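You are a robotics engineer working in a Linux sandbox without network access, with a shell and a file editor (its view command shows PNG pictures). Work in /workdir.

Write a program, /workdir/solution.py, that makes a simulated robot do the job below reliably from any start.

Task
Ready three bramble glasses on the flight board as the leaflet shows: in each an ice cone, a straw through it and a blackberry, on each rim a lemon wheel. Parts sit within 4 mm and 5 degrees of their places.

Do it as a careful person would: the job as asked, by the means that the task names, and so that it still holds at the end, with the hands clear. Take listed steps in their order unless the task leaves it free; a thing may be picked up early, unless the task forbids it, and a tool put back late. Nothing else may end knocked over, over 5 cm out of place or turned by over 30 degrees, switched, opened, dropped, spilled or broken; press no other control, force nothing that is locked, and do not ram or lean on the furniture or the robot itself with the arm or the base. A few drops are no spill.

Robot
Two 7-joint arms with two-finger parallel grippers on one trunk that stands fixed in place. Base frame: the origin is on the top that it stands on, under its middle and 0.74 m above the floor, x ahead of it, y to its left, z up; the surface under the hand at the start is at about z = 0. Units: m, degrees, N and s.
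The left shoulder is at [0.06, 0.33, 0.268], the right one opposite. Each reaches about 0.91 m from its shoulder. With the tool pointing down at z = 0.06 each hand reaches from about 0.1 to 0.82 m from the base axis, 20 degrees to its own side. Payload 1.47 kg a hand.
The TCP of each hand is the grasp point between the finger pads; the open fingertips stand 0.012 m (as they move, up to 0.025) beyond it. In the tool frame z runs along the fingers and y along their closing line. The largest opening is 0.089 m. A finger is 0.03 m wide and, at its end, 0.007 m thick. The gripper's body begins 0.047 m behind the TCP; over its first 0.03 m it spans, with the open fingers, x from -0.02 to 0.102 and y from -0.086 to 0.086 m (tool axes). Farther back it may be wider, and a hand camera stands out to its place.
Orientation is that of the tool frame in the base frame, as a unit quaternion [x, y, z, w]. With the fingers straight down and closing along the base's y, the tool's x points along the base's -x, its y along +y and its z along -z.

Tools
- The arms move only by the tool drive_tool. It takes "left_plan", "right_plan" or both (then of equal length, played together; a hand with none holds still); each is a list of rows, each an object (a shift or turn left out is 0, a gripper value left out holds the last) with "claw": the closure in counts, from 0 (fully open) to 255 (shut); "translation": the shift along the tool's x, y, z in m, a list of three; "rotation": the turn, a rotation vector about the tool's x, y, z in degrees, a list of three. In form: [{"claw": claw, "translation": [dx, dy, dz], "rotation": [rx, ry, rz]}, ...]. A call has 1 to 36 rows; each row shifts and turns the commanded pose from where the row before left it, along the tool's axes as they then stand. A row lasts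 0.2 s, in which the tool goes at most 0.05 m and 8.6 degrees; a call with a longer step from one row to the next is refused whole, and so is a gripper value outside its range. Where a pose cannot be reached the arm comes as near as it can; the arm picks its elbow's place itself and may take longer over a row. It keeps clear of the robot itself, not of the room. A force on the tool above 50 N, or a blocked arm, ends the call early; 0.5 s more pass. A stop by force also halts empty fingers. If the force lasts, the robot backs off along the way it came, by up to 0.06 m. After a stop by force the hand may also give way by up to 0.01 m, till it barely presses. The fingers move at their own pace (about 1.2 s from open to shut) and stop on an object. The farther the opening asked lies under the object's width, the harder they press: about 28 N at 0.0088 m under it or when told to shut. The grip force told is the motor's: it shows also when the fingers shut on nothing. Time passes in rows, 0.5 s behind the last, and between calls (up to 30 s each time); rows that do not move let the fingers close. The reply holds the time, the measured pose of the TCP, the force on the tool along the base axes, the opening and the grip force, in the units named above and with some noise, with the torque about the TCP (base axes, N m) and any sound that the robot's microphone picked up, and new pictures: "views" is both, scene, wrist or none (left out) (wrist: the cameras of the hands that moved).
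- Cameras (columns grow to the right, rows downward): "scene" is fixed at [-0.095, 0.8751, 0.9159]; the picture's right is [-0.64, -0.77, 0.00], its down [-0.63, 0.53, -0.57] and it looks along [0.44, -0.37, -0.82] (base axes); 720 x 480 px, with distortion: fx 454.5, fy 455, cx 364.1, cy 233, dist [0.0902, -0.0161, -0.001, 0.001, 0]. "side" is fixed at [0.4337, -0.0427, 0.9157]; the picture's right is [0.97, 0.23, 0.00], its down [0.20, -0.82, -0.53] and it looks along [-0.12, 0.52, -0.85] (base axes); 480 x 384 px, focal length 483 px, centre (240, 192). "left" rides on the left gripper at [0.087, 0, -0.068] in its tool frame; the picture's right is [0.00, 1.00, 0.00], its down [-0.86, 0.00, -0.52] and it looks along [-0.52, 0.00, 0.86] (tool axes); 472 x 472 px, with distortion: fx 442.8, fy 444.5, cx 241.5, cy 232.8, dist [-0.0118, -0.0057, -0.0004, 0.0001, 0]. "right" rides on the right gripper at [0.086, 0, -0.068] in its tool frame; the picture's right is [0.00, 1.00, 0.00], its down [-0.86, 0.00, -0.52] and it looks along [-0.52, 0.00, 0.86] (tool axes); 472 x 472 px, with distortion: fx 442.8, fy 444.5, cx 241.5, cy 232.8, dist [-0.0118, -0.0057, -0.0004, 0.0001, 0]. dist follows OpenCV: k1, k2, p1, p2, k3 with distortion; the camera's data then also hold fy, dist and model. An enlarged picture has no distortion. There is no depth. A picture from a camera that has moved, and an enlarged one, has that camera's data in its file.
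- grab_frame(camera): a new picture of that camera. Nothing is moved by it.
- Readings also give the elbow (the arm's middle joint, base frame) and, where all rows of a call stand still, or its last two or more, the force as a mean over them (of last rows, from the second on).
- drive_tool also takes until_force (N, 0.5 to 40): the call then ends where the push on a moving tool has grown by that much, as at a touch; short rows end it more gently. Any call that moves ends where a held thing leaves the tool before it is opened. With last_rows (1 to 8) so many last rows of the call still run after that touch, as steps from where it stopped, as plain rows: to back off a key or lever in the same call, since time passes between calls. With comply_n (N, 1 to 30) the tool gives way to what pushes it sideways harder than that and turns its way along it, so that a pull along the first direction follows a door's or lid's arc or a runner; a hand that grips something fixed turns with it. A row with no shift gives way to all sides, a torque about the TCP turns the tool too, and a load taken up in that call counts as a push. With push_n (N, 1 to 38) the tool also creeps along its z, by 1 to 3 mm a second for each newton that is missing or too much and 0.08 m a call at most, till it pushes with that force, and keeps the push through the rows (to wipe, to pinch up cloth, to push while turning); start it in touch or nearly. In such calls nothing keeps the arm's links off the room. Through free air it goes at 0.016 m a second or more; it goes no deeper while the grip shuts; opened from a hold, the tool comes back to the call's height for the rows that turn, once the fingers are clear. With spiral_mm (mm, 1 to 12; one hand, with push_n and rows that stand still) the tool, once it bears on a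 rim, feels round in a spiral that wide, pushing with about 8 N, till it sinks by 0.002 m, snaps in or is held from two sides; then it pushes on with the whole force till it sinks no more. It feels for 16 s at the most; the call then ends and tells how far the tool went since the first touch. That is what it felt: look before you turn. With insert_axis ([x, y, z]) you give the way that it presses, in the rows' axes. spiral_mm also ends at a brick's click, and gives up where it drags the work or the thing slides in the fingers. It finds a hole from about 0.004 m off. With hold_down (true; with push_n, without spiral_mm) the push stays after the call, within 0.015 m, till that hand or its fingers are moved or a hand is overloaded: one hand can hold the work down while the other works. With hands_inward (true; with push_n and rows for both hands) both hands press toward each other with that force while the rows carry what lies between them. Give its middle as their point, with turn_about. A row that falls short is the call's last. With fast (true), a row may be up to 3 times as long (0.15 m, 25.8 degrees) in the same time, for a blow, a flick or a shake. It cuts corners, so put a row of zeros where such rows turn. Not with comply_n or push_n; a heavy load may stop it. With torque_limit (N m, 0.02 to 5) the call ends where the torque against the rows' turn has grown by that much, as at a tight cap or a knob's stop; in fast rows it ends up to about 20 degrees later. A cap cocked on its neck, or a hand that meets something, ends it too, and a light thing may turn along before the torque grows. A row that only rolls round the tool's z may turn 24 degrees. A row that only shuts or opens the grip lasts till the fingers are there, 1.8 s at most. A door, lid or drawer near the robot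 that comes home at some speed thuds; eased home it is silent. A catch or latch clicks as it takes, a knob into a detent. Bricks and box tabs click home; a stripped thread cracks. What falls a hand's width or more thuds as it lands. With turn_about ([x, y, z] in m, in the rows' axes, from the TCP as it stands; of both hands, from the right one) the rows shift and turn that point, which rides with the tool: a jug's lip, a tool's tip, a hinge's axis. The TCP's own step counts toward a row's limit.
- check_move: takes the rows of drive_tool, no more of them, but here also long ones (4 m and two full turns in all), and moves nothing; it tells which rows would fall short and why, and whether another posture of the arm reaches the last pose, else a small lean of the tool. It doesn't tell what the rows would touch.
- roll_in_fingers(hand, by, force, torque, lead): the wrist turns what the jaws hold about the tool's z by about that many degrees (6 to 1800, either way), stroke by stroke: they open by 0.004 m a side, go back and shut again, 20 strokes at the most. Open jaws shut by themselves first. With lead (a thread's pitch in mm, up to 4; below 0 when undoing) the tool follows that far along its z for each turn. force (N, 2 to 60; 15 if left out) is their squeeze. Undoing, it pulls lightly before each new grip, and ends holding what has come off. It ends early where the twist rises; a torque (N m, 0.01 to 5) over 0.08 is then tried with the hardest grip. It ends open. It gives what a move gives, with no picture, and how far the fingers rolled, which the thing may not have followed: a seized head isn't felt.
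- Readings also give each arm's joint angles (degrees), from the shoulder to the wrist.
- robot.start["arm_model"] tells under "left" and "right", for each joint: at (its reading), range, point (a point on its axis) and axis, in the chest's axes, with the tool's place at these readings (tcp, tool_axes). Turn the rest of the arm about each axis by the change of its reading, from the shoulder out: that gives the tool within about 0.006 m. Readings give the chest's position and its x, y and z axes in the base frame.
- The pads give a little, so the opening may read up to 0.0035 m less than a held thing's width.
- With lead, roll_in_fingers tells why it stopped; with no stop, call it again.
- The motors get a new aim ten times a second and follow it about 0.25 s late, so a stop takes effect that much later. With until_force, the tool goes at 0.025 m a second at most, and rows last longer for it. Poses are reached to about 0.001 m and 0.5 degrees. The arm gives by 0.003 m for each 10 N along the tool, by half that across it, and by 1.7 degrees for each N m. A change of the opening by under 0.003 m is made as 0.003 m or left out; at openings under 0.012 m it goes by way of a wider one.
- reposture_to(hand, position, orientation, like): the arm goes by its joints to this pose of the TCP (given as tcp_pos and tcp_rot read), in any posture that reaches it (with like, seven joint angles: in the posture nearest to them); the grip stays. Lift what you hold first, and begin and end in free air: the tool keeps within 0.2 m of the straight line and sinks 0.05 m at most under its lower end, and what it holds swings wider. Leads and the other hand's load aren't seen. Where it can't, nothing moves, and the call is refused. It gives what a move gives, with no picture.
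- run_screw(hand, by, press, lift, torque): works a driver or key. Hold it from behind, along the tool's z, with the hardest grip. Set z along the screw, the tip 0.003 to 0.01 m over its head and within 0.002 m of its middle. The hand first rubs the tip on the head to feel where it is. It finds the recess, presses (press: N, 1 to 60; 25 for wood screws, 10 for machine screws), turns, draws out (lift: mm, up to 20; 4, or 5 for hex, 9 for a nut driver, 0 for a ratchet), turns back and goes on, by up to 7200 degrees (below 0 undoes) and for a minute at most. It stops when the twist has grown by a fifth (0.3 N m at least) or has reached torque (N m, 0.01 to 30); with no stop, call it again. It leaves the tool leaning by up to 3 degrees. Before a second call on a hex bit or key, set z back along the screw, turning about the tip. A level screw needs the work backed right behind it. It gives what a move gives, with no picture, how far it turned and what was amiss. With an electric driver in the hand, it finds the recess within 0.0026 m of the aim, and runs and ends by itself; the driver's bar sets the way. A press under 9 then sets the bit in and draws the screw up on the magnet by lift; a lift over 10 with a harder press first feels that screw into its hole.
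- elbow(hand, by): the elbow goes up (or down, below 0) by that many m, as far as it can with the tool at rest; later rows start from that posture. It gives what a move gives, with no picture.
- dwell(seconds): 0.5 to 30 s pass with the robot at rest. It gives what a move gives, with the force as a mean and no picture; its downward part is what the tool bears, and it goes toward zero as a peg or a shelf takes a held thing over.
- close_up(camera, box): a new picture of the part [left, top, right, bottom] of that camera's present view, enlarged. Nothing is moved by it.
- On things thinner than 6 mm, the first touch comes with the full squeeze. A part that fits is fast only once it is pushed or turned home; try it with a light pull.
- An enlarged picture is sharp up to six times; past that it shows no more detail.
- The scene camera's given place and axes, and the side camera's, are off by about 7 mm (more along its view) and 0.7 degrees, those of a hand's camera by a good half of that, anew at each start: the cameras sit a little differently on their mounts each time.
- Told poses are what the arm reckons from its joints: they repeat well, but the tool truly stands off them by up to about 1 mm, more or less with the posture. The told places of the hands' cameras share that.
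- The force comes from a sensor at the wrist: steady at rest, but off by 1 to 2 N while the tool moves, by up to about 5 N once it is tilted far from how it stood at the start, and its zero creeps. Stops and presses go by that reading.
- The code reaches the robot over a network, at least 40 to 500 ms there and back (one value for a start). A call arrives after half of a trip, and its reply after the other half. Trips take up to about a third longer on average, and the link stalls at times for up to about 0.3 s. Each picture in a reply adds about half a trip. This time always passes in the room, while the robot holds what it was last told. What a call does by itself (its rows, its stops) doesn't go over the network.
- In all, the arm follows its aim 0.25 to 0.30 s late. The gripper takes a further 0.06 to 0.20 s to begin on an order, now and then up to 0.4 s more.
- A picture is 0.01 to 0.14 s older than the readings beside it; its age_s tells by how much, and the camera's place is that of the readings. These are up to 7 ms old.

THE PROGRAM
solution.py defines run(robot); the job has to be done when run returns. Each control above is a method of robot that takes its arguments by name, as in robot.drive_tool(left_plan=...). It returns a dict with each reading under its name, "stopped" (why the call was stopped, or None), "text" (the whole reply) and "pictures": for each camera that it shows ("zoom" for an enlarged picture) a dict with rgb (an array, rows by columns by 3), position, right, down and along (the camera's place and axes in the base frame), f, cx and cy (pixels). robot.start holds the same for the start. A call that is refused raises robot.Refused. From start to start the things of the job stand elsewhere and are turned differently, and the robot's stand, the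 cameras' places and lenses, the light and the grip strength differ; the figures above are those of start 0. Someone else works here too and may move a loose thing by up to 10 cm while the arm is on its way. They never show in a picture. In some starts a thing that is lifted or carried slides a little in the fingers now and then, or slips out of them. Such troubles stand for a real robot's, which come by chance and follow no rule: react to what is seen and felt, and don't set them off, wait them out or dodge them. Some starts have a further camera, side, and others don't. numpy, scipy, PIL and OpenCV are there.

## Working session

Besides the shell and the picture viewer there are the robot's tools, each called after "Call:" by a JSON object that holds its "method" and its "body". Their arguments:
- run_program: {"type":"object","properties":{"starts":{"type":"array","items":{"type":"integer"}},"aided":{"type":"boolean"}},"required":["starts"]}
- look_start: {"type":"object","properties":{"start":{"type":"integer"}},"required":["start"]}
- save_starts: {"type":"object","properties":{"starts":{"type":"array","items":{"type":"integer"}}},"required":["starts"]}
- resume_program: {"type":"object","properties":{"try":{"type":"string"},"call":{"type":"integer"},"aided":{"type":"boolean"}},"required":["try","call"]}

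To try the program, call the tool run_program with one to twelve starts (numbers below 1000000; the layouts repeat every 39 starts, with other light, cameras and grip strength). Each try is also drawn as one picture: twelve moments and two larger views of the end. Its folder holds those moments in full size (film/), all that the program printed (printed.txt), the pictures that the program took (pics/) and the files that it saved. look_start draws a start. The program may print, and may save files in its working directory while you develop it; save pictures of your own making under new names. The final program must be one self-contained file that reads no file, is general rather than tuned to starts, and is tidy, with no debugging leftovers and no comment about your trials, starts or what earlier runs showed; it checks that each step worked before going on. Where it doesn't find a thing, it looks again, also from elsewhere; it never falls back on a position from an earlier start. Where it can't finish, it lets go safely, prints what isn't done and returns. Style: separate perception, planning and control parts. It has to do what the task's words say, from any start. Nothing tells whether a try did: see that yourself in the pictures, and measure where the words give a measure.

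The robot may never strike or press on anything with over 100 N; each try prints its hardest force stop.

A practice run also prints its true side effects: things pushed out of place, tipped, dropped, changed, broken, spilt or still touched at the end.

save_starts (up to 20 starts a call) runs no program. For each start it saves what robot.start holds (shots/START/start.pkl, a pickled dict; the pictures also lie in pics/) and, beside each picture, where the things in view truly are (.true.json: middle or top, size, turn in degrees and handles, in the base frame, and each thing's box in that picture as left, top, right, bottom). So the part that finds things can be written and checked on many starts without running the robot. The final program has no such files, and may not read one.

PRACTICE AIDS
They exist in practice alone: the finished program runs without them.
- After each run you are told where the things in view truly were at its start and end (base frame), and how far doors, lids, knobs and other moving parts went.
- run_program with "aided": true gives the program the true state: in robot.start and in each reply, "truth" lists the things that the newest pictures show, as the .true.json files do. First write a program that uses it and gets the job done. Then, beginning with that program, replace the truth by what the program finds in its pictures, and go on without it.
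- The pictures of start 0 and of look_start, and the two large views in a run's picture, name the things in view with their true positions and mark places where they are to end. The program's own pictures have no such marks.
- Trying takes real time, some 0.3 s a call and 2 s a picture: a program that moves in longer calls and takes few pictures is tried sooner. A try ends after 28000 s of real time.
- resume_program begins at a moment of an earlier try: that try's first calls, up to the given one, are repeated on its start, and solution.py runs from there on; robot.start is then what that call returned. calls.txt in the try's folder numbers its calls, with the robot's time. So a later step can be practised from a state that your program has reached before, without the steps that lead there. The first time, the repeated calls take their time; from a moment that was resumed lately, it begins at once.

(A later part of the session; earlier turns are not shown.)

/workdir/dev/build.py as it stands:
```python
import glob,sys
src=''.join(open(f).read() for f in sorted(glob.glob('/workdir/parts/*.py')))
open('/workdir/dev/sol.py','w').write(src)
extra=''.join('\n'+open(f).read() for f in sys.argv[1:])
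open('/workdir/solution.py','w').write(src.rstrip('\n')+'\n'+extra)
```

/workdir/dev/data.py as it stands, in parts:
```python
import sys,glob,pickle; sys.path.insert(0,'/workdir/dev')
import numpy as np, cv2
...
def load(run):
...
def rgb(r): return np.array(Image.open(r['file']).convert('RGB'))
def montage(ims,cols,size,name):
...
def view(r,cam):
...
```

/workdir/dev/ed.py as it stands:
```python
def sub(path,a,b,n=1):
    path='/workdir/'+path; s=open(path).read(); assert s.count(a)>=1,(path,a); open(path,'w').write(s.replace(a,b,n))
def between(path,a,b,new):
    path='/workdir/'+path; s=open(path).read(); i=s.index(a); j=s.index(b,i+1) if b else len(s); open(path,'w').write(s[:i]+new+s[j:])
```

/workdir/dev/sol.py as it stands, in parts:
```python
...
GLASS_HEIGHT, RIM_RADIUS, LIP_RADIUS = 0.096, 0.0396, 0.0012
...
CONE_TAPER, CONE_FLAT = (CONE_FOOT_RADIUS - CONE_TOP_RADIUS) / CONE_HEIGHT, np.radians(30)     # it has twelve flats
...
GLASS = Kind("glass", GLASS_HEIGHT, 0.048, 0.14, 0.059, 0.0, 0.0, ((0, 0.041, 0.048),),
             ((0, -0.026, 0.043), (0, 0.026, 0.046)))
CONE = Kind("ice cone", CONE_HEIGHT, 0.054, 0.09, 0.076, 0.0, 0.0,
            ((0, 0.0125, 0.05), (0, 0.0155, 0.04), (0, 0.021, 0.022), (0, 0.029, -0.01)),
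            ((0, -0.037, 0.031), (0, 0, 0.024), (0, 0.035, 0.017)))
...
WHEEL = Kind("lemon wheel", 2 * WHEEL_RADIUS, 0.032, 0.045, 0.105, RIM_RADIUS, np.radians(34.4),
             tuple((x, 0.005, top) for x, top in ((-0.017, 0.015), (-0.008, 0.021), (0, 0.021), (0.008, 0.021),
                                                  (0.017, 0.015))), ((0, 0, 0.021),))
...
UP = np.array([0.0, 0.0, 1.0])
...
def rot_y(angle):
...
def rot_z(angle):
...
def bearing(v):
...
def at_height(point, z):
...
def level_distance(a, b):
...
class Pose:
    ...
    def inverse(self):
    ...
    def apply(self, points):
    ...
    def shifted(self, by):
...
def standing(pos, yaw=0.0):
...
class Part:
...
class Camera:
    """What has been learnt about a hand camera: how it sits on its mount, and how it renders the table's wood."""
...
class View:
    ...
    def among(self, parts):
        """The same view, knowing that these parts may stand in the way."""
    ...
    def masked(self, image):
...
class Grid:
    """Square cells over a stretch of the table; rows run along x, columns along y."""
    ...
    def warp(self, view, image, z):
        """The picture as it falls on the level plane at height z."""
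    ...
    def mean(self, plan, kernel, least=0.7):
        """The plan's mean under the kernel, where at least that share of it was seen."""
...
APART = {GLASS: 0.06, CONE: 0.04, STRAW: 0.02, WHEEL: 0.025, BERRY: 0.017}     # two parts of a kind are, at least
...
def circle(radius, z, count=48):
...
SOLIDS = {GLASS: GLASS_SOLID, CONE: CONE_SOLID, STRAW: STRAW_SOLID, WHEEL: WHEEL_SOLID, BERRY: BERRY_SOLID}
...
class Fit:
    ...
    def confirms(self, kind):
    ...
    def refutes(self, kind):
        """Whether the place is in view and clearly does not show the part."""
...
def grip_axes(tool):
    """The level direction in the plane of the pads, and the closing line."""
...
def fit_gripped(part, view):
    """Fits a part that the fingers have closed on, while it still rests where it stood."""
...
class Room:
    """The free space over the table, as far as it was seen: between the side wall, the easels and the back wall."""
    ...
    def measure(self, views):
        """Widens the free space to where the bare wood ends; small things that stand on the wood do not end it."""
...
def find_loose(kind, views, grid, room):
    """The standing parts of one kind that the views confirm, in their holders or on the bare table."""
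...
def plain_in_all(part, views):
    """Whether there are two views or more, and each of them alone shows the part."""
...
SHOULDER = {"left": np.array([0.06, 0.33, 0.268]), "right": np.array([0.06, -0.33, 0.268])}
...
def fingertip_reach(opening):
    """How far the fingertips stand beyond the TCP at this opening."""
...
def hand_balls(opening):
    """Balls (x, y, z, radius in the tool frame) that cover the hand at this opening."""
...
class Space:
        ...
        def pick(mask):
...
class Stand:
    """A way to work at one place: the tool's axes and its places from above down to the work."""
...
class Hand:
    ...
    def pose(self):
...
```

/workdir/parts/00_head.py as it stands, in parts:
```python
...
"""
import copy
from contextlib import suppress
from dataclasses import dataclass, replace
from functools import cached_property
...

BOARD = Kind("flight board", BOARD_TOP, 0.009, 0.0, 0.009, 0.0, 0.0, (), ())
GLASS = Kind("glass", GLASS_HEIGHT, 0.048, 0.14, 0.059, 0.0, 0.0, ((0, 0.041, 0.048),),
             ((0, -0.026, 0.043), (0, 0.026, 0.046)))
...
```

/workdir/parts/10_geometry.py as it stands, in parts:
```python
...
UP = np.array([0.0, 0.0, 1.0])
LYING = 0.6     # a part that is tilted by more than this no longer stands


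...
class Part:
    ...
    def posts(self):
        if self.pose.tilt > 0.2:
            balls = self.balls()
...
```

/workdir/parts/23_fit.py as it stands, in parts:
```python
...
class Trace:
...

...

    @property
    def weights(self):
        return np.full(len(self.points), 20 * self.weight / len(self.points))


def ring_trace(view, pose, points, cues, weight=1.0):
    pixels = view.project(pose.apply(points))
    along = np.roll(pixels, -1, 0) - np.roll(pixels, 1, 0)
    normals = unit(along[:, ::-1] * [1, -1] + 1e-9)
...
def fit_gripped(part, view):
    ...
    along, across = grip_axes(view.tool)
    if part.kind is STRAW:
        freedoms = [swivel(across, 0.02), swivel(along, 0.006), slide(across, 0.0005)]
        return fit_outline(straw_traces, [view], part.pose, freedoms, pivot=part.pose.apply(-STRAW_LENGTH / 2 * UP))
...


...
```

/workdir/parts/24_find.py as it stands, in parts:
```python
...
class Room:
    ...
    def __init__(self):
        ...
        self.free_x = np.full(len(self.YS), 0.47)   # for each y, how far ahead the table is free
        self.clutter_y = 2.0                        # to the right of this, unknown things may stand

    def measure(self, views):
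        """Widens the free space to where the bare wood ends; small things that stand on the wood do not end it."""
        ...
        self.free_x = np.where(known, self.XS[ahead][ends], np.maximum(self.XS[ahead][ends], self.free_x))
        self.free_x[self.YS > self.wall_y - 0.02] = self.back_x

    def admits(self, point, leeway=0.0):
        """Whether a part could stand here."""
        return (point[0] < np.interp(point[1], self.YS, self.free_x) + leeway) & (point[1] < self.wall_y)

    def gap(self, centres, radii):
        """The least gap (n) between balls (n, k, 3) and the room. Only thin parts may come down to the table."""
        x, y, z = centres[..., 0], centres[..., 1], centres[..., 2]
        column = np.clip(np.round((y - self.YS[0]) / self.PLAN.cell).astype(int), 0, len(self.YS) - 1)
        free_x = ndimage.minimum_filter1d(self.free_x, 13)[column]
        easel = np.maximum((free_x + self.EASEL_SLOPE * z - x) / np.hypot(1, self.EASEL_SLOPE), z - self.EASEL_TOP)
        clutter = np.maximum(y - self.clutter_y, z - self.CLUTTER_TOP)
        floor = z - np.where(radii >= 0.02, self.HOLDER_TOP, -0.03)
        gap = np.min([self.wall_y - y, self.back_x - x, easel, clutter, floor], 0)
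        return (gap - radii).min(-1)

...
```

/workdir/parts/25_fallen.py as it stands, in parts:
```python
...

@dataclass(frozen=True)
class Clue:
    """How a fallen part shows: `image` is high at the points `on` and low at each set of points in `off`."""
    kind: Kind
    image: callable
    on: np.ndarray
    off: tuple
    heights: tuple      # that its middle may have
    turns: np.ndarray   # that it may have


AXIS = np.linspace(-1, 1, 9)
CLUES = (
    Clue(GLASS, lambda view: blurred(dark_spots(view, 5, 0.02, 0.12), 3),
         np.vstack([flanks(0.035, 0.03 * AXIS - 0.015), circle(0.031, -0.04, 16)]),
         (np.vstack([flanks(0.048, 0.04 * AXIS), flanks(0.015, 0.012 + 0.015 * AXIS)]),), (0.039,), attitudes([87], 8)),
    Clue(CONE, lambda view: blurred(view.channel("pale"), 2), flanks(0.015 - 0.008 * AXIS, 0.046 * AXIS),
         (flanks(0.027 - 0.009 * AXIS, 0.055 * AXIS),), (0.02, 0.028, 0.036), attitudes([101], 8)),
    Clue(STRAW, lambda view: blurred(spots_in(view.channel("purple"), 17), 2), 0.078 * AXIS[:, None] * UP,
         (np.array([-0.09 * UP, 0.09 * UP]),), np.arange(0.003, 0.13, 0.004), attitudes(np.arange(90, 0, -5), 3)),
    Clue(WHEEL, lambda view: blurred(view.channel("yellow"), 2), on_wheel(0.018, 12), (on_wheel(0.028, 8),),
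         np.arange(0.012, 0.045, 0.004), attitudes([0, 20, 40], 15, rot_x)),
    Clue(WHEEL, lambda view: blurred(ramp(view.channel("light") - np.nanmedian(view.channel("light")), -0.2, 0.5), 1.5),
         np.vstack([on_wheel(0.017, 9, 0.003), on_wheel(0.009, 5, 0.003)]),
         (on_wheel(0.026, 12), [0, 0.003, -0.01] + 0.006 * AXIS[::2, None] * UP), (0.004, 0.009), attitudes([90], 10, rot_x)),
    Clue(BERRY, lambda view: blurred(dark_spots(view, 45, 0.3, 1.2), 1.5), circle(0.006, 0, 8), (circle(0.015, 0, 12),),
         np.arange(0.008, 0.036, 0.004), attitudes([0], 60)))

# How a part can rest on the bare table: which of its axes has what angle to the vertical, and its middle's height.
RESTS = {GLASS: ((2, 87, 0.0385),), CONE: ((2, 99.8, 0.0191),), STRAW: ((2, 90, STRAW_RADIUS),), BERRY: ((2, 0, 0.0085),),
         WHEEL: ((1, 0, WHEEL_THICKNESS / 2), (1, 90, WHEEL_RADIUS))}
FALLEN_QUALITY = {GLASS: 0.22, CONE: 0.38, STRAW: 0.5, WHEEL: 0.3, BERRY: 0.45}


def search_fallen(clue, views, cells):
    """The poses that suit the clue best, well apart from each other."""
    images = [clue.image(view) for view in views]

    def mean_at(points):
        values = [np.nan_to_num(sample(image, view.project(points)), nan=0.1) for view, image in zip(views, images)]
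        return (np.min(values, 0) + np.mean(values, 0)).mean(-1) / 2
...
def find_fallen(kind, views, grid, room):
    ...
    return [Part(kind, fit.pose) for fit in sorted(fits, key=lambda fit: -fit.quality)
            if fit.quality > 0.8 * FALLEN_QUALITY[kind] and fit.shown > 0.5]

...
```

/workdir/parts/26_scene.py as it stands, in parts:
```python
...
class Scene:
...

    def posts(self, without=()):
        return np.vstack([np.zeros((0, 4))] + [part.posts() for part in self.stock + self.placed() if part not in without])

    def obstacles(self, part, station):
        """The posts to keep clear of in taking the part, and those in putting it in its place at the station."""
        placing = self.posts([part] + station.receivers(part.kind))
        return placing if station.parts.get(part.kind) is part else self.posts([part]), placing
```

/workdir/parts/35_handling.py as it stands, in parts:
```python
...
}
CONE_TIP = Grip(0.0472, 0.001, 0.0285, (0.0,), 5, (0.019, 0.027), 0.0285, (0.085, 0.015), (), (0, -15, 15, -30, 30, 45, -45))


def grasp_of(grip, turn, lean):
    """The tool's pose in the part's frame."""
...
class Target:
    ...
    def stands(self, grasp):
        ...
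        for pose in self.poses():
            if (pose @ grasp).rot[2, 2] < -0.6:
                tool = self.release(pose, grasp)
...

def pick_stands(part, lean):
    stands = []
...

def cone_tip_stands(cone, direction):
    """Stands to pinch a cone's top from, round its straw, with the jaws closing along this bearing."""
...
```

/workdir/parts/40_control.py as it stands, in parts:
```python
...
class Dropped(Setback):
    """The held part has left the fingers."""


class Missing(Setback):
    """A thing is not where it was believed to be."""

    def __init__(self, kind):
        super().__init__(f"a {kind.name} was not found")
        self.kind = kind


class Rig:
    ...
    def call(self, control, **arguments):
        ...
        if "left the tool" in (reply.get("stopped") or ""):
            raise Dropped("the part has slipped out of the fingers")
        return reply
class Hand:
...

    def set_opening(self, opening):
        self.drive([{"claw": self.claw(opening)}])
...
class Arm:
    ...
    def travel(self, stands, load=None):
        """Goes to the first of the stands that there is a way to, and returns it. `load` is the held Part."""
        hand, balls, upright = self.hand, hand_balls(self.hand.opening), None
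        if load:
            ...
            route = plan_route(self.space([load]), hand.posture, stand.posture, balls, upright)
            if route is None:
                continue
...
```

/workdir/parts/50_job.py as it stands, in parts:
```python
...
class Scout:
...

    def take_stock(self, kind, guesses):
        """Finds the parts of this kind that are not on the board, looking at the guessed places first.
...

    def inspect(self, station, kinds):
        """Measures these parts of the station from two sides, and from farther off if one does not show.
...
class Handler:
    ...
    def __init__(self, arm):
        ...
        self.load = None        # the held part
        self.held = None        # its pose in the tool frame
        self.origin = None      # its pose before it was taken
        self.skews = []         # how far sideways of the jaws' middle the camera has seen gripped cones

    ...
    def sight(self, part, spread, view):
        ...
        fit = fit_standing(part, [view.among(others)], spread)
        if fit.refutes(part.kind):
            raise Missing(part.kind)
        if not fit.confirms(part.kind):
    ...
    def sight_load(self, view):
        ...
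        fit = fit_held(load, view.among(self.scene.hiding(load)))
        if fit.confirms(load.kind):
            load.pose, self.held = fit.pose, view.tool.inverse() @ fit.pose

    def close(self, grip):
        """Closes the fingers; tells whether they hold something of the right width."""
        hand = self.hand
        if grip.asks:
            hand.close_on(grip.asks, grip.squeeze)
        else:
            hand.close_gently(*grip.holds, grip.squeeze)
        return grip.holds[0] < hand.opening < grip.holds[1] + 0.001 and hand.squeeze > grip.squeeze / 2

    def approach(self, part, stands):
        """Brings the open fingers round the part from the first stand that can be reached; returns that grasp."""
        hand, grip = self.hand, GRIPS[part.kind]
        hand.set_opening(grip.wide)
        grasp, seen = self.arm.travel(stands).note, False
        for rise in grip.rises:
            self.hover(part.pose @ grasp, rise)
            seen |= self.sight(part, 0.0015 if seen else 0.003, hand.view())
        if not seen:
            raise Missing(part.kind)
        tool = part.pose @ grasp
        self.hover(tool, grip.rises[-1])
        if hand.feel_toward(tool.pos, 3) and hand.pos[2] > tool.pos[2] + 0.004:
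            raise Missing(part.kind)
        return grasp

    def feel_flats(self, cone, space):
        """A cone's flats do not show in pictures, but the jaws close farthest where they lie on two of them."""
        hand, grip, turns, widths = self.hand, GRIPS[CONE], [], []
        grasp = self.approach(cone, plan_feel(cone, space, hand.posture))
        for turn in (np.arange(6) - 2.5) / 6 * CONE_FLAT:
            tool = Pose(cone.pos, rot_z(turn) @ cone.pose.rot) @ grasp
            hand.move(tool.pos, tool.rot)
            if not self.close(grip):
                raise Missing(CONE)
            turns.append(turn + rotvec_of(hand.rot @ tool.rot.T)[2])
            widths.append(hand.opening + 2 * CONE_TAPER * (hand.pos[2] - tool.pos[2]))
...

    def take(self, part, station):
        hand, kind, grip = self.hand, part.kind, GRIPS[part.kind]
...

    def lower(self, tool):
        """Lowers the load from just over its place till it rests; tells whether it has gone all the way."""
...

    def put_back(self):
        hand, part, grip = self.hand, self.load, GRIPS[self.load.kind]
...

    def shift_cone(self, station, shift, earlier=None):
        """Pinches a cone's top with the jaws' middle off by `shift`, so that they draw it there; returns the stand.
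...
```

```bash
cd /workdir; cp -r parts parts_bak_054; cat > /tmp/e1.py <<'E'
import sys; sys.path.insert(0,'/workdir/dev')
from ed import *
# ---- head / geometry
sub('parts/00_head.py','import copy\n','import copy\nfrom collections import Counter\n')
sub('parts/00_head.py','''BOARD = Kind("flight board", BOARD_TOP, 0.009, 0.0, 0.009, 0.0, 0.0, (), ())''',
'''BOARD = Kind("flight board", BOARD_TOP, 0.009, 0.0, 0.009, 0.0, 0.0,
             tuple((x, BOARD_WIDTH / 2, BOARD_TOP / 2) for x in np.linspace(-0.115, 0.115, 7)), ())''')
sub('parts/10_geometry.py','''LYING = 0.6     # a part that is tilted by more than this no longer stands
''','''LEANING, LYING = 0.2, 0.6       # tilts from which a part no longer counts as upright, and as standing
''')
sub('parts/10_geometry.py','''    @property
    def lying(self):
        return''','''    @property
    def upright(self):
        return self.pose.tilt < LEANING

    @property
    def lying(self):
        """A wheel that has rolled on its edge does not lie."""
        return''')
sub('parts/10_geometry.py','if self.pose.tilt > 0.2:','if not self.upright:')
# ---- fit_held
sub('parts/23_fit.py','''    if part.kind is STRAW:
        swings =''','''    if part.lying and part.kind is not BERRY:
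        choices = [[sideways]]
    elif part.kind is STRAW:
        swings =''')
# ---- room
sub('parts/24_find.py','''        self.clutter_y = 2.0                        # to the right of this, unknown things may stand
''','''        self.clutter_y = 2.0                        # to the right of this, unknown things may stand
        self.bare = np.zeros(self.PLAN.shape)       # for each cell, how far round it the table is bare
''')
sub('parts/24_find.py','''        self.free_x[self.YS > self.wall_y - 0.02] = self.back_x
''','''        self.free_x[self.YS > self.wall_y - 0.02] = self.back_x
        wood = np.nansum(plans, 0) / (np.isfinite(plans).sum(0) + 0.01)
        self.bare = self.PLAN.cell * ndimage.distance_transform_edt(ndimage.median_filter(wood, 3) > 0.7)

    def clearings(self):
        """Places with bare table all round."""
        places = self.PLAN.places(np.argwhere(self.bare[::4, ::4] > 0.05) * 4)
        return places[self.admits(places.T, -0.05) & (places[:, 1] > self.clutter_y - 0.1)]
''')
sub('parts/24_find.py','''        column = np.clip(np.round((y - self.YS[0]) / self.PLAN.cell).astype(int), 0, len(self.YS) - 1)
''','''        row, column = (np.clip(np.round((value - cells[0]) / self.PLAN.cell).astype(int), 0, len(cells) - 1)
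                       for value, cells in ((x, self.XS), (y, self.YS)))
''')
sub('parts/24_find.py','''        floor = z - np.where(radii >= 0.02, self.HOLDER_TOP, -0.03)
''','''        floor = z - np.where(radii < 0.02, -0.03, np.where(self.bare[row, column] > radii, 0.003, self.HOLDER_TOP))
''')
E
python3 /tmp/e1.py; python3 dev/build.py; cat dev/tbare.py; cat dev/data.py
```

```text
from data import *
for run in sys.argv[1:]:
    R=load(run); cam=Camera(); out=[]
    for i,r in enumerate(R):
        if 'take_stock' in r['tag'] and r['fits']:
            kind=[k for k in KINDS if k.name==r['fits'][0][1]][0]
            if kind not in (CONE,BERRY): continue
            cam.mount=r['mount']; cam.wood=r['wood']
            V=[view(x,cam) for x in R[max(i-1,0):i+1] if 'take_stock' in x['tag']]
            for t in truths(V,kind):
                if t['centre'][2]<.06:
                    part=Part(kind,standing(t['centre']))
                    def share(part):
                        ring = at_height(part.pos, 0) + circle(np.abs(SOLIDS[part.kind][:, 0]).max() + 0.004, 0, 24)
                        wood = np.concatenate([sample(view.channel("wood"), view.project(ring))[~view.among([part]).hides(ring)] for view in V])
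                        return np.mean(wood > 0.5)/max(np.mean(np.isfinite(wood)),1e-6)
                    out.append('%s%d:%.2f'%(kind.name[0],t['centre'][2]*1000,share(part)))
    print(run,*out)
import sys,glob,pickle; sys.path.insert(0,'/workdir/dev')
import numpy as np, cv2
from PIL import Image
import os
if os.path.exists("/workdir/pics/m1.png"): os.remove("/workdir/pics/m1.png")
def load(run):
    R=pickle.load(open(f'/workdir/runs/{run}/rec.pkl','rb'))
    fs=[f for f in sorted(glob.glob(f'/workdir/runs/{run}/pics/*_left.png')+glob.glob(f'/workdir/runs/{run}/pics/*_right.png'),key=lambda f:int(f.split('/')[-1].split('_')[0])) if '/000_' not in f]
    for r,f in zip(R,fs): r['file']=f
    return [r for r in R if 'file' in r]
def rgb(r): return np.array(Image.open(r['file']).convert('RGB'))
def montage(ims,cols,size,name):
    rows=(len(ims)+cols-1)//cols; M=Image.new('RGB',(size[0]*cols,size[1]*rows))
    for i,im in enumerate(ims): M.paste(Image.fromarray(im).resize(size,Image.LANCZOS),(i%cols*size[0],i//cols*size[1]))
    M.save('/workdir/pics/'+name)
from sol import *
np.set_printoptions(precision=2,suppress=True,linewidth=170)
NAMES={'serving glass':GLASS,'ice cone':CONE,'purple straw':STRAW,'lemon wheel':WHEEL,'garnish blackberry':BERRY}
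RUNS=['014_start1','016_start35','016_start2','016_start4','016_start7','025_start6','025_start12','025_start22','025_start42']
def view(r,cam):
    v=View(cam,{**r['cam'],'rgb':rgb(r)},Pose(*r['tool']),r['opening']); v.rec=r; return v
def truths(views,kind):
    out=[]
    for v in views:
        for t in v.rec['truth']:
            if (NAMES.get(t['name']) is kind or t['name']==kind) and not any(level_distance(t['centre'],o['centre'])<.005 for o in out): out.append(t)
    return out
def crop(v,p,half,size=120):
    c=v.project(np.array(p)); h=half/v.pixel_size(np.array(p)); k=size/(2*h)
    return cv2.warpAffine(v.rgb*np.where(v.seen>0,1,.5)[...,None].astype(np.float32),np.array([[k,0,size/2-k*c[0]],[0,k,size/2-k*c[1]]]),(size,size),flags=cv2.INTER_CUBIC).clip(0,255).astype(np.uint8)
def overlay(fit,v,half,size=240):
    im=crop(v,fit.pose.pos if not fit.matches else fit.pose.apply(np.concatenate([t.points for t,_,_ in fit.matches]).mean(0)),half,size)
    p=fit.pose.pos if not fit.matches else fit.pose.apply(np.concatenate([t.points for t,_,_ in fit.matches]).mean(0))
    c=v.project(p); k=size/(2*half/v.pixel_size(p))
    for t,px,w in fit.matches:
        if t.view is v:
            for a in (v.project(fit.pose.apply(t.points))-c)*k+size/2:
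                if 0<=a[0]<size-1 and 0<=a[1]<size-1: im[int(round(a[1])),int(round(a[0]))]=(0,255,0); im[int(round(a[1])),min(int(round(a[0]))+1,size-1)]=(0,255,0)
    return im
```

```bash
cd /workdir/dev; cat > tb4.py <<'E'
from data import *
ims=[]
for run in sys.argv[1:]:
    R=load(run); cam=Camera(); cam.wood=R[-1]['wood']; cam.mount=R[-1]['mount']
    room=Room(); V=[view(r,cam) for r in R[:16] if 'find_wall' in r['tag'] or 'sweep' in r['tag']]; room.measure(V)
    P=np.nanmedian([np.stack([room.PLAN.warp(v,v.masked(v.rgb[...,c]),0) for c in range(3)],-1) for v in V],0)
    im=np.nan_to_num(P).astype(np.uint8); im[(room.bare>0.025)&(room.bare<.031)]=(0,0,255)
    im=cv2.resize(im,None,fx=2,fy=2)
    for p in room.clearings():
        i=((p-room.PLAN.low)/.005*2).astype(int); cv2.circle(im,(int(i[1]),int(i[0])),2,(0,200,0),-1)
    ims.append(np.ascontiguousarray(im[::-1,::-1][60:,160:760]))
montage(ims,2,(600,240),'m1.png')
E
python3 tb4.py 054_start0 054_start1 054_start8 054_start9 052_start17 052_start34 2>&1 | grep -v -i warn
```

```text
  P=np.nanmedian([np.stack([room.PLAN.warp(v,v.masked(v.rgb[...,c]),0) for c in range(3)],-1) for v in V],0)
```

View /workdir/pics/m1.png

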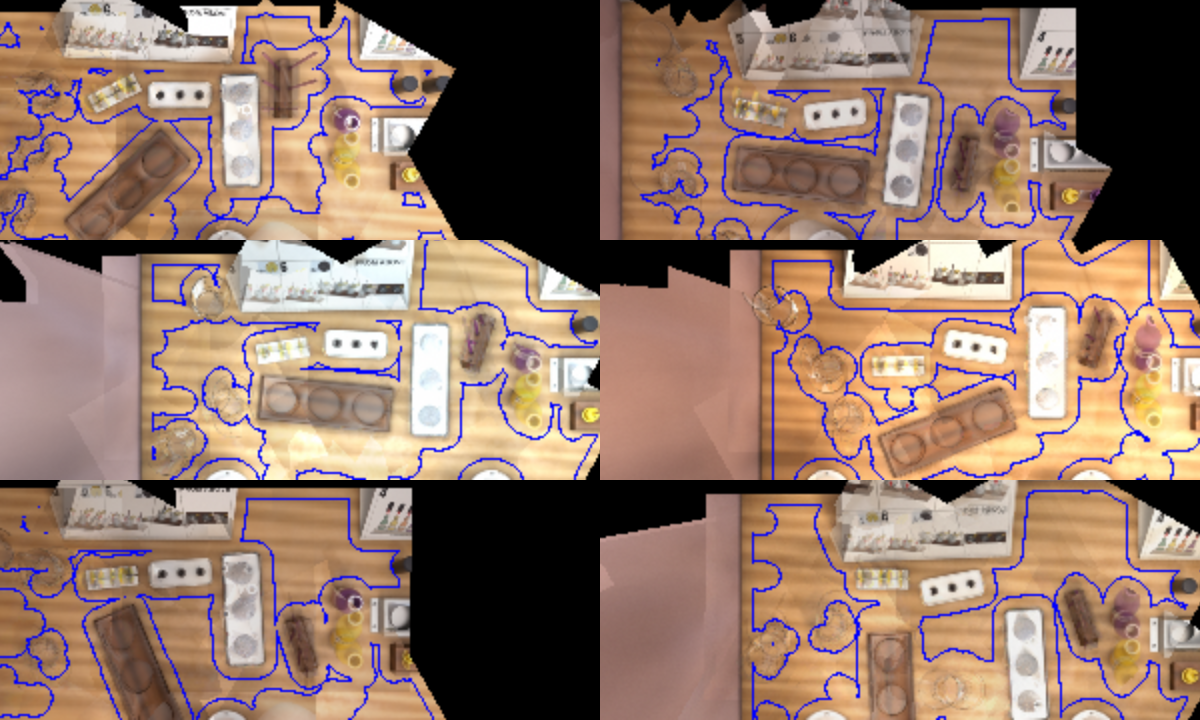

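```bash
cd /workdir; cat > /tmp/e2.py <<'E'
import sys; sys.path.insert(0,'/workdir/dev')
from ed import *
sub('parts/24_find.py','ndimage.median_filter(wood, 3) > 0.7','ndimage.median_filter(wood, 7) > 0.62')
sub('parts/24_find.py','''self.bare[::4, ::4] > 0.05) * 4)
        return places[self.admits(places.T, -0.05) & (places[:, 1] > self.clutter_y - 0.1)]''','''self.bare[::4, ::4] > 0.045) * 4)
        return places[self.admits(places.T, -0.05) & (places[:, 1] > self.clutter_y)]''')
sub('dev/tb4.py','room.measure(V)','room.measure(V); room.clutter_y=-.1')
E
python3 /tmp/e2.py; python3 dev/build.py; cd dev; python3 tb4.py 054_start0 054_start1 054_start8 054_start9 052_start17 052_start34 >/dev/null 2>&1
```

```text
(no output)
```

View /workdir/pics/m1.png

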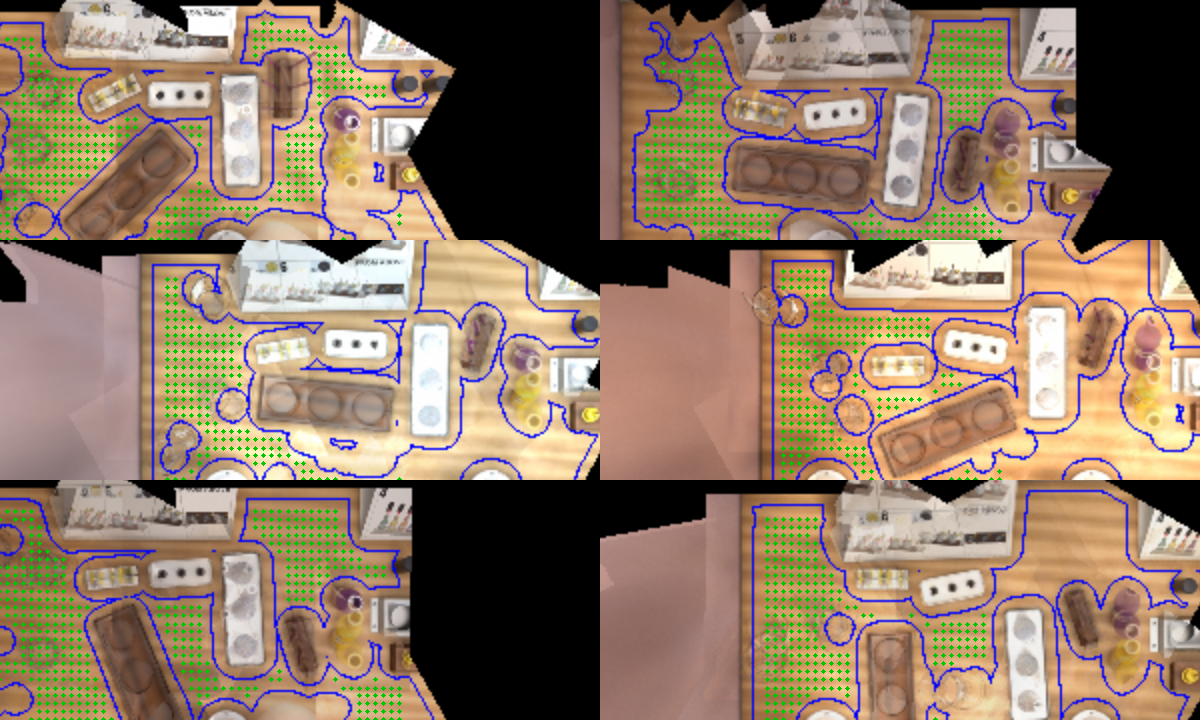

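```bash
cd /workdir; cat > /tmp/e3.py <<'E'
import sys; sys.path.insert(0,'/workdir/dev')
from ed import *
# ---- fallen
sub('parts/25_fallen.py','''FALLEN_QUALITY = {GLASS: 0.22, CONE: 0.38, STRAW: 0.5, WHEEL: 0.3, BERRY: 0.45}
''','''

def least_fallen_quality(part):
    return {GLASS: 0.22, CONE: 0.38, STRAW: 0.5, WHEEL: 0.48 if part.lying else 0.3, BERRY: 0.45}[part.kind]
''')
sub('parts/25_fallen.py','''fit.quality > 0.8 * FALLEN_QUALITY[kind] and''','''fit.quality > 0.8 * least_fallen_quality(Part(kind, fit.pose)) and''')
# ---- scene
between('parts/26_scene.py','    def posts(self, without=()):',None,'''    def posts(self, without=()):
        parts = self.stock + self.placed() + [self.board]
        return np.vstack([np.zeros((0, 4))] + [part.posts() for part in parts if part and part not in without])

    def obstacles(self, part, station):
        """The posts to keep clear of in taking the part, and those in putting it in its place at the station."""
        placing = self.posts([part] + station.receivers(part.kind))
        return placing if level_distance(part.pos, station.seat) < RIM_RADIUS + 0.005 else self.posts([part]), placing

    def clearing(self, part):
        """A few roomy places on the bare table where the part could stand."""
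        places, posts, chosen = self.room.clearings(), self.posts([part]), []
        leeway = (np.linalg.norm(places[:, None] - posts[:, :2], axis=2) - posts[:, 2]).min(1)
        reach = np.linalg.norm(places - SHOULDER["left"][:2], axis=1)
        merit = np.minimum(np.minimum(leeway, self.room.wall_y - places[:, 1]), 0.16) - 0.3 * np.abs(reach - 0.42)
        for k in np.argsort(-merit):
            if len(chosen) < 6 and leeway[k] > 0.06 and all(level_distance(places[k], other) > 0.08 for other in chosen):
                chosen.append(places[k])
        rolls = WHEEL_ROLLS if part.kind is WHEEL else [0.0]
        return Spots(part.kind, [Pose(at_height(place, part.kind.height / 2), rot_z(yaw) @ rot_y(roll))
                                 for place, yaw, roll in product(chosen, np.arange(8) * np.pi / 4, rolls)])


''')
# ---- handling
sub('parts/35_handling.py','''CONE_TIP = Grip(''','''LYING_GRIPS = {
    **GRIPS,
    GLASS: replace(GRIPS[GLASS], height=0.026, bite=0.006, holds=(0.073, 0.084), leans=(40, 30, -55, -70)),
    CONE: replace(GRIPS[CONE], height=0.025, bite=0.008, wide=0.06, holds=(0.022, 0.044), loose=0.052,
                  leans=(40, 30, -55, -70)),
    STRAW: replace(GRIPS[STRAW], height=0.06, bite=0.012, leans=(0, -15, 15, -35, 35, -50, -60, 45, -70)),
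    WHEEL: Grip(0.0, 0.0015, 0.0575, (), 1.0, (0.039, 0.0445), 0.052, (0.09, 0.028), (), (35, 40, 30), aside=-0.0223),
}   # a lying wheel is taken by its rind, between the fingers' lower corners
WHEEL_ROLLS = np.radians(sorted(range(-165, 181, 15), key=abs))
CONE_TIP = Grip(''')
sub('parts/35_handling.py','''def grasp_of(grip, turn, lean):''','''def grip_of(part):
    return (LYING_GRIPS if part.lying else GRIPS)[part.kind]


def grasp_of(grip, turn, lean):''')
sub('parts/35_handling.py','''            if (pose @ grasp).rot[2, 2] < -0.6:''','''            if (pose @ grasp).rot[2, 2] < (-0.3 if self.kind is STRAW else -0.6):''')
between('parts/35_handling.py','def pick_stands(part, lean):','def cone_tip_stands','''@dataclass
class Spots:
    """Poses in which a part may be set down for the time being; the more upright, the better."""
    kind: Kind
    poses: list

    def stands(self, grasp):
        tools = [pose @ grasp for pose in self.poses]
        return [Stand(tool.rot, [tool.pos + GRIPS[self.kind].rises[0] * UP, tool.pos], 2 * pose.tilt, note=pose)
                for pose, tool in zip(self.poses, tools) if tool.rot[2, 2] < -0.3 and abs(tool.rot[2, 1]) < 0.2]


def upright_grasps(part):
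    """For each lean of the fingers, the grasps that the part's symmetry allows."""
    grip, turns = GRIPS[part.kind], like_turns(part.kind) + np.pi / 2 * (part.kind is BERRY)
    return [[grasp_of(grip, turn, lean) for turn in turns] for lean in np.radians(grip.leans)]


def fallen_grasps(part):
    """Grasps from the side of the part's top, with the closing line level and the fingertips just clear of the ground.

    A wheel can be gripped from any side, and then be rolled upright step by step."""
    kind, grip, grasps = part.kind, grip_of(part), []
    ground = part.pose.apply(SOLIDS[kind])[:, 2].min() + 0.0008
    corners = [[x, 0, fingertip_reach(np.mean(grip.holds))] for x in (-0.015, 0.015)]
    if kind is WHEEL:
        rolls, leans, turn = WHEEL_ROLLS, grip.leans if part.lying else [0], np.pi / 2 * part.lying
    else:
        rolls, leans, turn = [0.0], grip.leans, bearing(part.pose.rot[2])
    for roll, lean, side in product(rolls, np.radians(leans), (0, np.pi)):
        tool = Pose(part.pos, part.pose.rot @ rot_y(roll)) @ grasp_of(grip, turn + side, lean)
        if tool.rot[2, 2] < -0.45 and (abs(tool.rot[2, 1]) < 0.15 or not part.lying):
            grasps.append([part.pose.inverse() @ tool.shifted(max(ground - tool.apply(corners)[:, 2].min(), 0) * UP)])
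    return grasps


def pick_stands(part, grasps):
    tools = [part.pose @ grasp for grasp in grasps]
    return [Stand(tool.rot, [tool.pos + GRIPS[part.kind].rises[0] * UP, tool.pos], note=grasp)
            for grasp, tool in zip(grasps, tools)]


def plan_pick(part, target, pick_space, place_space, now):
    """Stands to take the part from, such that it can be brought to the target afterwards; the best first."""
    grip, options = grip_of(part), []
    for rank, grasps in enumerate(upright_grasps(part) if part.upright else fallen_grasps(part)):
        penalty = 0.2 * rank
        if options and options[0].cost < penalty + 1.2:
            break
        picks = best_stands(pick_space, pick_stands(part, grasps), hand_balls(grip.wide), now)
        if not picks:
            continue
        places = best_stands(place_space, target.stands(picks[0].note), hand_balls(grip.loose), picks[0].posture, count=1)
        options += [replace(pick, cost=pick.cost + place.cost + penalty) for pick in picks for place in places]
        options.sort(key=lambda stand: stand.cost)
    return options


def plan_feel(cone, space, now):
    """Stands from which the hand can grip a cone and turn to and fro round it; the more upright, the better it feels."""
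    balls = hand_balls(GRIPS[CONE].wide)
    balls = np.vstack([np.c_[balls[:, :3] @ rot_z(turn * CONE_FLAT), balls[:, 3]] for turn in (-0.4, 0.4)])
    stands = [replace(stand, cost=10 * stand.note.rot[2, 0] ** 2)
              for grasps in upright_grasps(cone) for stand in pick_stands(cone, grasps)]
    return best_stands(space, stands, balls, now)


''')
# ---- control
sub('parts/40_control.py','''    """A thing is not where it was believed to be."""

    def __init__(self, kind):
        super().__init__(f"a {kind.name} was not found")
        self.kind = kind
''','''    """A thing is not where it was believed to be."""

    def __init__(self, kind, part=None):
        super().__init__(f"a {kind.name} was not found")
        self.kind, self.part = kind, part
''')
between('parts/40_control.py','''        hand, balls, upright = self.hand, hand_balls(self.hand.opening), None''','''            if route is None:''','''        hand, balls = self.hand, hand_balls(self.hand.opening)
        if load:
            balls = np.vstack([balls, Part(load.kind, hand.pose.inverse() @ load.pose).balls()])
        for stand in stands:
            upright = hand.rot.T @ UP
            level = load and load.kind is not BERRY and (stand.rot @ upright)[2] > np.cos(LEANING)
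            route = plan_route(self.space([load]), hand.posture, stand.posture, balls, upright if level else None)
''')
sub('parts/40_control.py','''    def set_opening(self, opening):''','''    def holds(self, grip):
        """Whether the fingers squeeze something of the right width."""
        return grip.holds[0] < self.opening < grip.holds[1] + 0.001 and self.squeeze > grip.squeeze / 2

    def set_opening(self, opening):''')
# ---- scout
between('parts/50_job.py','    def take_stock(self, kind, guesses):','    def inspect(self, station, kinds):','''    def take_stock(self, kind, guesses, fallen=False):
        """Finds the parts of this kind that are not on the board, looking at the guessed places first.

        What does not show plainly from two sides is looked at again, and counts only if nothing better turns up."""
        scene, sure, doubtful, visited = self.scene, [], [], []
        wanted, spots = len(scene.stations) - len(scene.placed(kind)), guesses + self.spots(0.18)

        def new(place, parts=(), places=()):
            return all(level_distance(place, other) > APART[kind] for other in [part.pos for part in parts] + list(places))

        while spots and len(sure) < wanted:
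            spot = spots.pop(0)
            if not new(spot, sure, visited):
                continue
            visited.append(spot)
            views = self.look_twice(at_height(spot, kind.stock_height), 0.33)
            around = spot[:2] - 0.2, spot[:2] + 0.2
            for part in find_loose(kind, views, Grid(*around), self.room):
                if not new(part.pos, sure + scene.placed(kind)):
                    continue
                if plain_in_all(part, views):
                    sure.append(part)
                elif new(part.pos, places=scene.empty_places):
                    doubtful.insert(0, part)
                    spots.insert(0, part.pos)
            if fallen and views and len(sure) < wanted:
                for part in find_fallen(kind, views, Grid(*around, 0.004), self.room):
                    if len(sure) < wanted and new(part.pos, sure + scene.placed(kind)) and self.examine(part):
                        (sure if new(part.pos, sure, scene.empty_places) else doubtful).insert(0, part)
        for part in doubtful:
            sure += [part] * new(part.pos, sure)
        scene.stock = [part for part in scene.stock if part.kind is not kind] + sure[:wanted]

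    def examine(self, part):
        """Measures a fallen part from close by; tells whether it is really there."""
        slants, sides = (0.45, 0.3, 0.15), (None, None)
        if part.kind is WHEEL and not part.lying:
            slants, sides = (0.8, 0.6, 0.45), part.pose.yaw + np.array([1, -1]) * np.pi / 2
        views = self.look_twice(part.pos, 0.17 + 0.8 * part.kind.height, slants, sides)
        if len(views) < 2:
            return False
        fit = fit_fallen(part, [view.among(self.scene.hiding(part)) for view in views])
        part.pose = with_slot(fit.pose, views) if part.kind is WHEEL else fit.pose
        return fit.shown > 0.5 and fit.quality > least_fallen_quality(part)

''')
# ---- handler
sub('parts/50_job.py','''        self.held = None        # its pose in the tool frame
''','''        self.held = None        # its pose in the tool frame
        self.grip = None        # how it is held
''')
sub('parts/50_job.py','''        if fit.refutes(part.kind):
            raise Missing(part.kind)''','''        if fit.refutes(part.kind):
            raise Missing(part.kind, part)''')
between('parts/50_job.py','''        if fit.confirms(load.kind):
            load.pose, self.held''','    def feel_flats','''        if fit.confirms(load.kind):
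            load.pose, self.held = fit.pose, view.tool.inverse() @ fit.pose
        elif not self.hand.holds(self.grip):
            raise Dropped

    def close(self, grip):
        """Closes the fingers; tells whether they hold something of the right width."""
        if grip.asks:
            self.hand.close_on(grip.asks, grip.squeeze)
        else:
            self.hand.close_gently(*grip.holds, grip.squeeze)
        return self.hand.holds(grip)

    def approach(self, part, stands):
        """Brings the open fingers round the part from the first stand that can be reached; returns that grasp.

        For a lying part they feel for the ground, and come back by as much as they will lengthen in closing."""
        hand, grip = self.hand, grip_of(part)
        hand.set_opening(grip.wide)
        grasp, seen = self.arm.travel(stands).note, part.lying
        for rise in grip.rises:
            self.hover(part.pose @ grasp, rise)
            seen |= self.sight(part, 0.0015 if seen else 0.003, hand.view())
        if not seen:
            raise Missing(part.kind, part)
        tool = part.pose @ grasp
        self.hover(tool, grip.rises[-1])
        growth = (fingertip_reach(grip.wide) - fingertip_reach(np.mean(grip.holds))) * tool.rot[2, 2]
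        if hand.feel_toward(tool.pos - 0.002 * UP * (part.lying and part.kind is STRAW), 3):
            if hand.pos[2] > tool.pos[2] + (0.01 if part.lying else 0.004):
                raise Missing(part.kind, part)
            hand.move(hand.pos + (0.0005 + growth) * UP, speed=0.02)
        return grasp

''')
sub('parts/50_job.py','''                raise Missing(CONE)
            turns''','''                raise Missing(CONE, cone)
            turns''')
sub('parts/50_job.py','''                raise Missing(CONE)
            tool = standing(cone.pos + shift''','''                raise Missing(CONE, cone)
            tool = standing(cone.pos + shift''')
between('parts/50_job.py','    def take(self, part, station):','    def lower(self, tool):','''    def take(self, part, target, obstacles):
        """Picks the part up in such a way that it can be brought to the target."""
        hand, kind, grip = self.hand, part.kind, grip_of(part)
        spaces = [replace(self.arm.space(), posts=posts) for posts in obstacles]
        if kind is CONE and part.upright and not part.felt:
            self.feel_flats(part, spaces[0])
        self.approach(part, plan_pick(part, target, *spaces, hand.posture))
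        if not self.close(grip):
            raise Missing(kind, part)
        pose = part.pose
        if part.upright:
            view = hand.view().among(self.scene.hiding(part))
            fit = fit_gripped(part, view)
            pose = fit.pose if fit.confirms(kind) else pose
            if kind is CONE:
                self.learn_skew(part, view)
        self.scene.forget(part)
        self.load, self.grip, self.origin, self.held = part, grip, part.pose, hand.pose.inverse() @ pose
        hand.move(hand.pos + grip.rises[0] * UP, speed=0.1)
        self.sight_load(hand.view())

    def put(self, station):
        """Puts the load in its place. If it slips out over that, it may well have fallen into place."""
        hand, part = self.hand, self.load
        target = self.scene.target(part.kind, station)
        chosen = self.arm.go_to_best(target.stands(self.held.inverse()), self.grip.loose, station.receivers(part.kind), part)

        def place():
            poses = self.scene.target(part.kind, station).poses()
            return min(poses, key=lambda pose: np.linalg.norm(pose.rot - chosen.note.rot))

        self.sight_load(hand.view())
        with suppress(Dropped):
            self.insert(station.base(part.kind), lambda: self.scene.target(part.kind, station).release(place(), self.held.inverse()))
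        part.pose, station.parts[part.kind] = place(), part
        self.let_go(self.grip.loose, 0.07)

    def insert(self, base, goal):
        """Brings the load down into or onto its base. `goal` gives the tool's pose there, by the newest measures."""
        hand, kind, descents = self.hand, self.load.kind, self.grip.descents
        for trial in (0, 0.0015, -0.0015):
            self.sight(base, 0.0025, hand.view())
            self.hover(goal(), descents[-1])
            view = hand.view()
            self.sight_load(view)
            if kind is not GLASS:
                self.sight(base, 0.001, view)
            if self.lower(goal().shifted(trial * grip_axes(view.tool)[0])):
                return
            hand.move(at_height(hand.pos, goal().pos[2] + descents[0]), speed=0.1)
            self.sight_load(hand.view())
        raise Setback(f"a {kind.name} does not go into its place")

''')
between('parts/50_job.py','    def put_back(self):','    def shift_cone','''    def set_down(self, spots):
        """Stands the load on one of the spots, where it counts as stock again."""
        hand, part, grip = self.hand, self.load, self.grip
        part.pose = hand.pose @ self.held
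        pose = self.arm.go_to_best(spots.stands(self.held.inverse()), grip.loose, load=part).note
        self.sight_load(hand.view())
        tool = pose @ self.held.inverse()
        self.hover(tool, grip.rises[-1])
        hand.feel_toward(tool.pos - 0.0015 * UP, 3)
        part.pose = pose
        self.scene.stock.append(part)
        self.let_go(grip.loose, grip.rises[0])

    def put_back(self):
        """Sets the load down where it came from, or else on the bare table."""
        try:
            self.set_down(Spots(self.load.kind, [self.origin]))
        except NoWay:
            self.set_down(self.scene.clearing(self.load))

''')
sub('parts/40_control.py','''    """The held part has left the fingers."""
''','''    """The held part has left the fingers."""

    def __init__(self):
        super().__init__("a part has slipped out of the fingers")
''')
sub('parts/40_control.py','''raise Dropped("the part has slipped out of the fingers")''','raise Dropped')
E
python3 /tmp/e3.py; grep -n "Missing(" parts/*.py
```

```text
parts/40_control.py:27:class Missing(Setback):
parts/50_job.py:80:        raise Missing(BOARD)
parts/50_job.py:215:            raise Missing(part.kind, part)
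parts/50_job.py:255:            raise Missing(part.kind, part)
parts/50_job.py:261:                raise Missing(part.kind, part)
parts/50_job.py:273:                raise Missing(CONE, cone)
parts/50_job.py:289:            raise Missing(kind, part)
parts/50_job.py:417:                raise Missing(CONE, cone)
parts/50_job.py:541:            raise Missing(kind)
```

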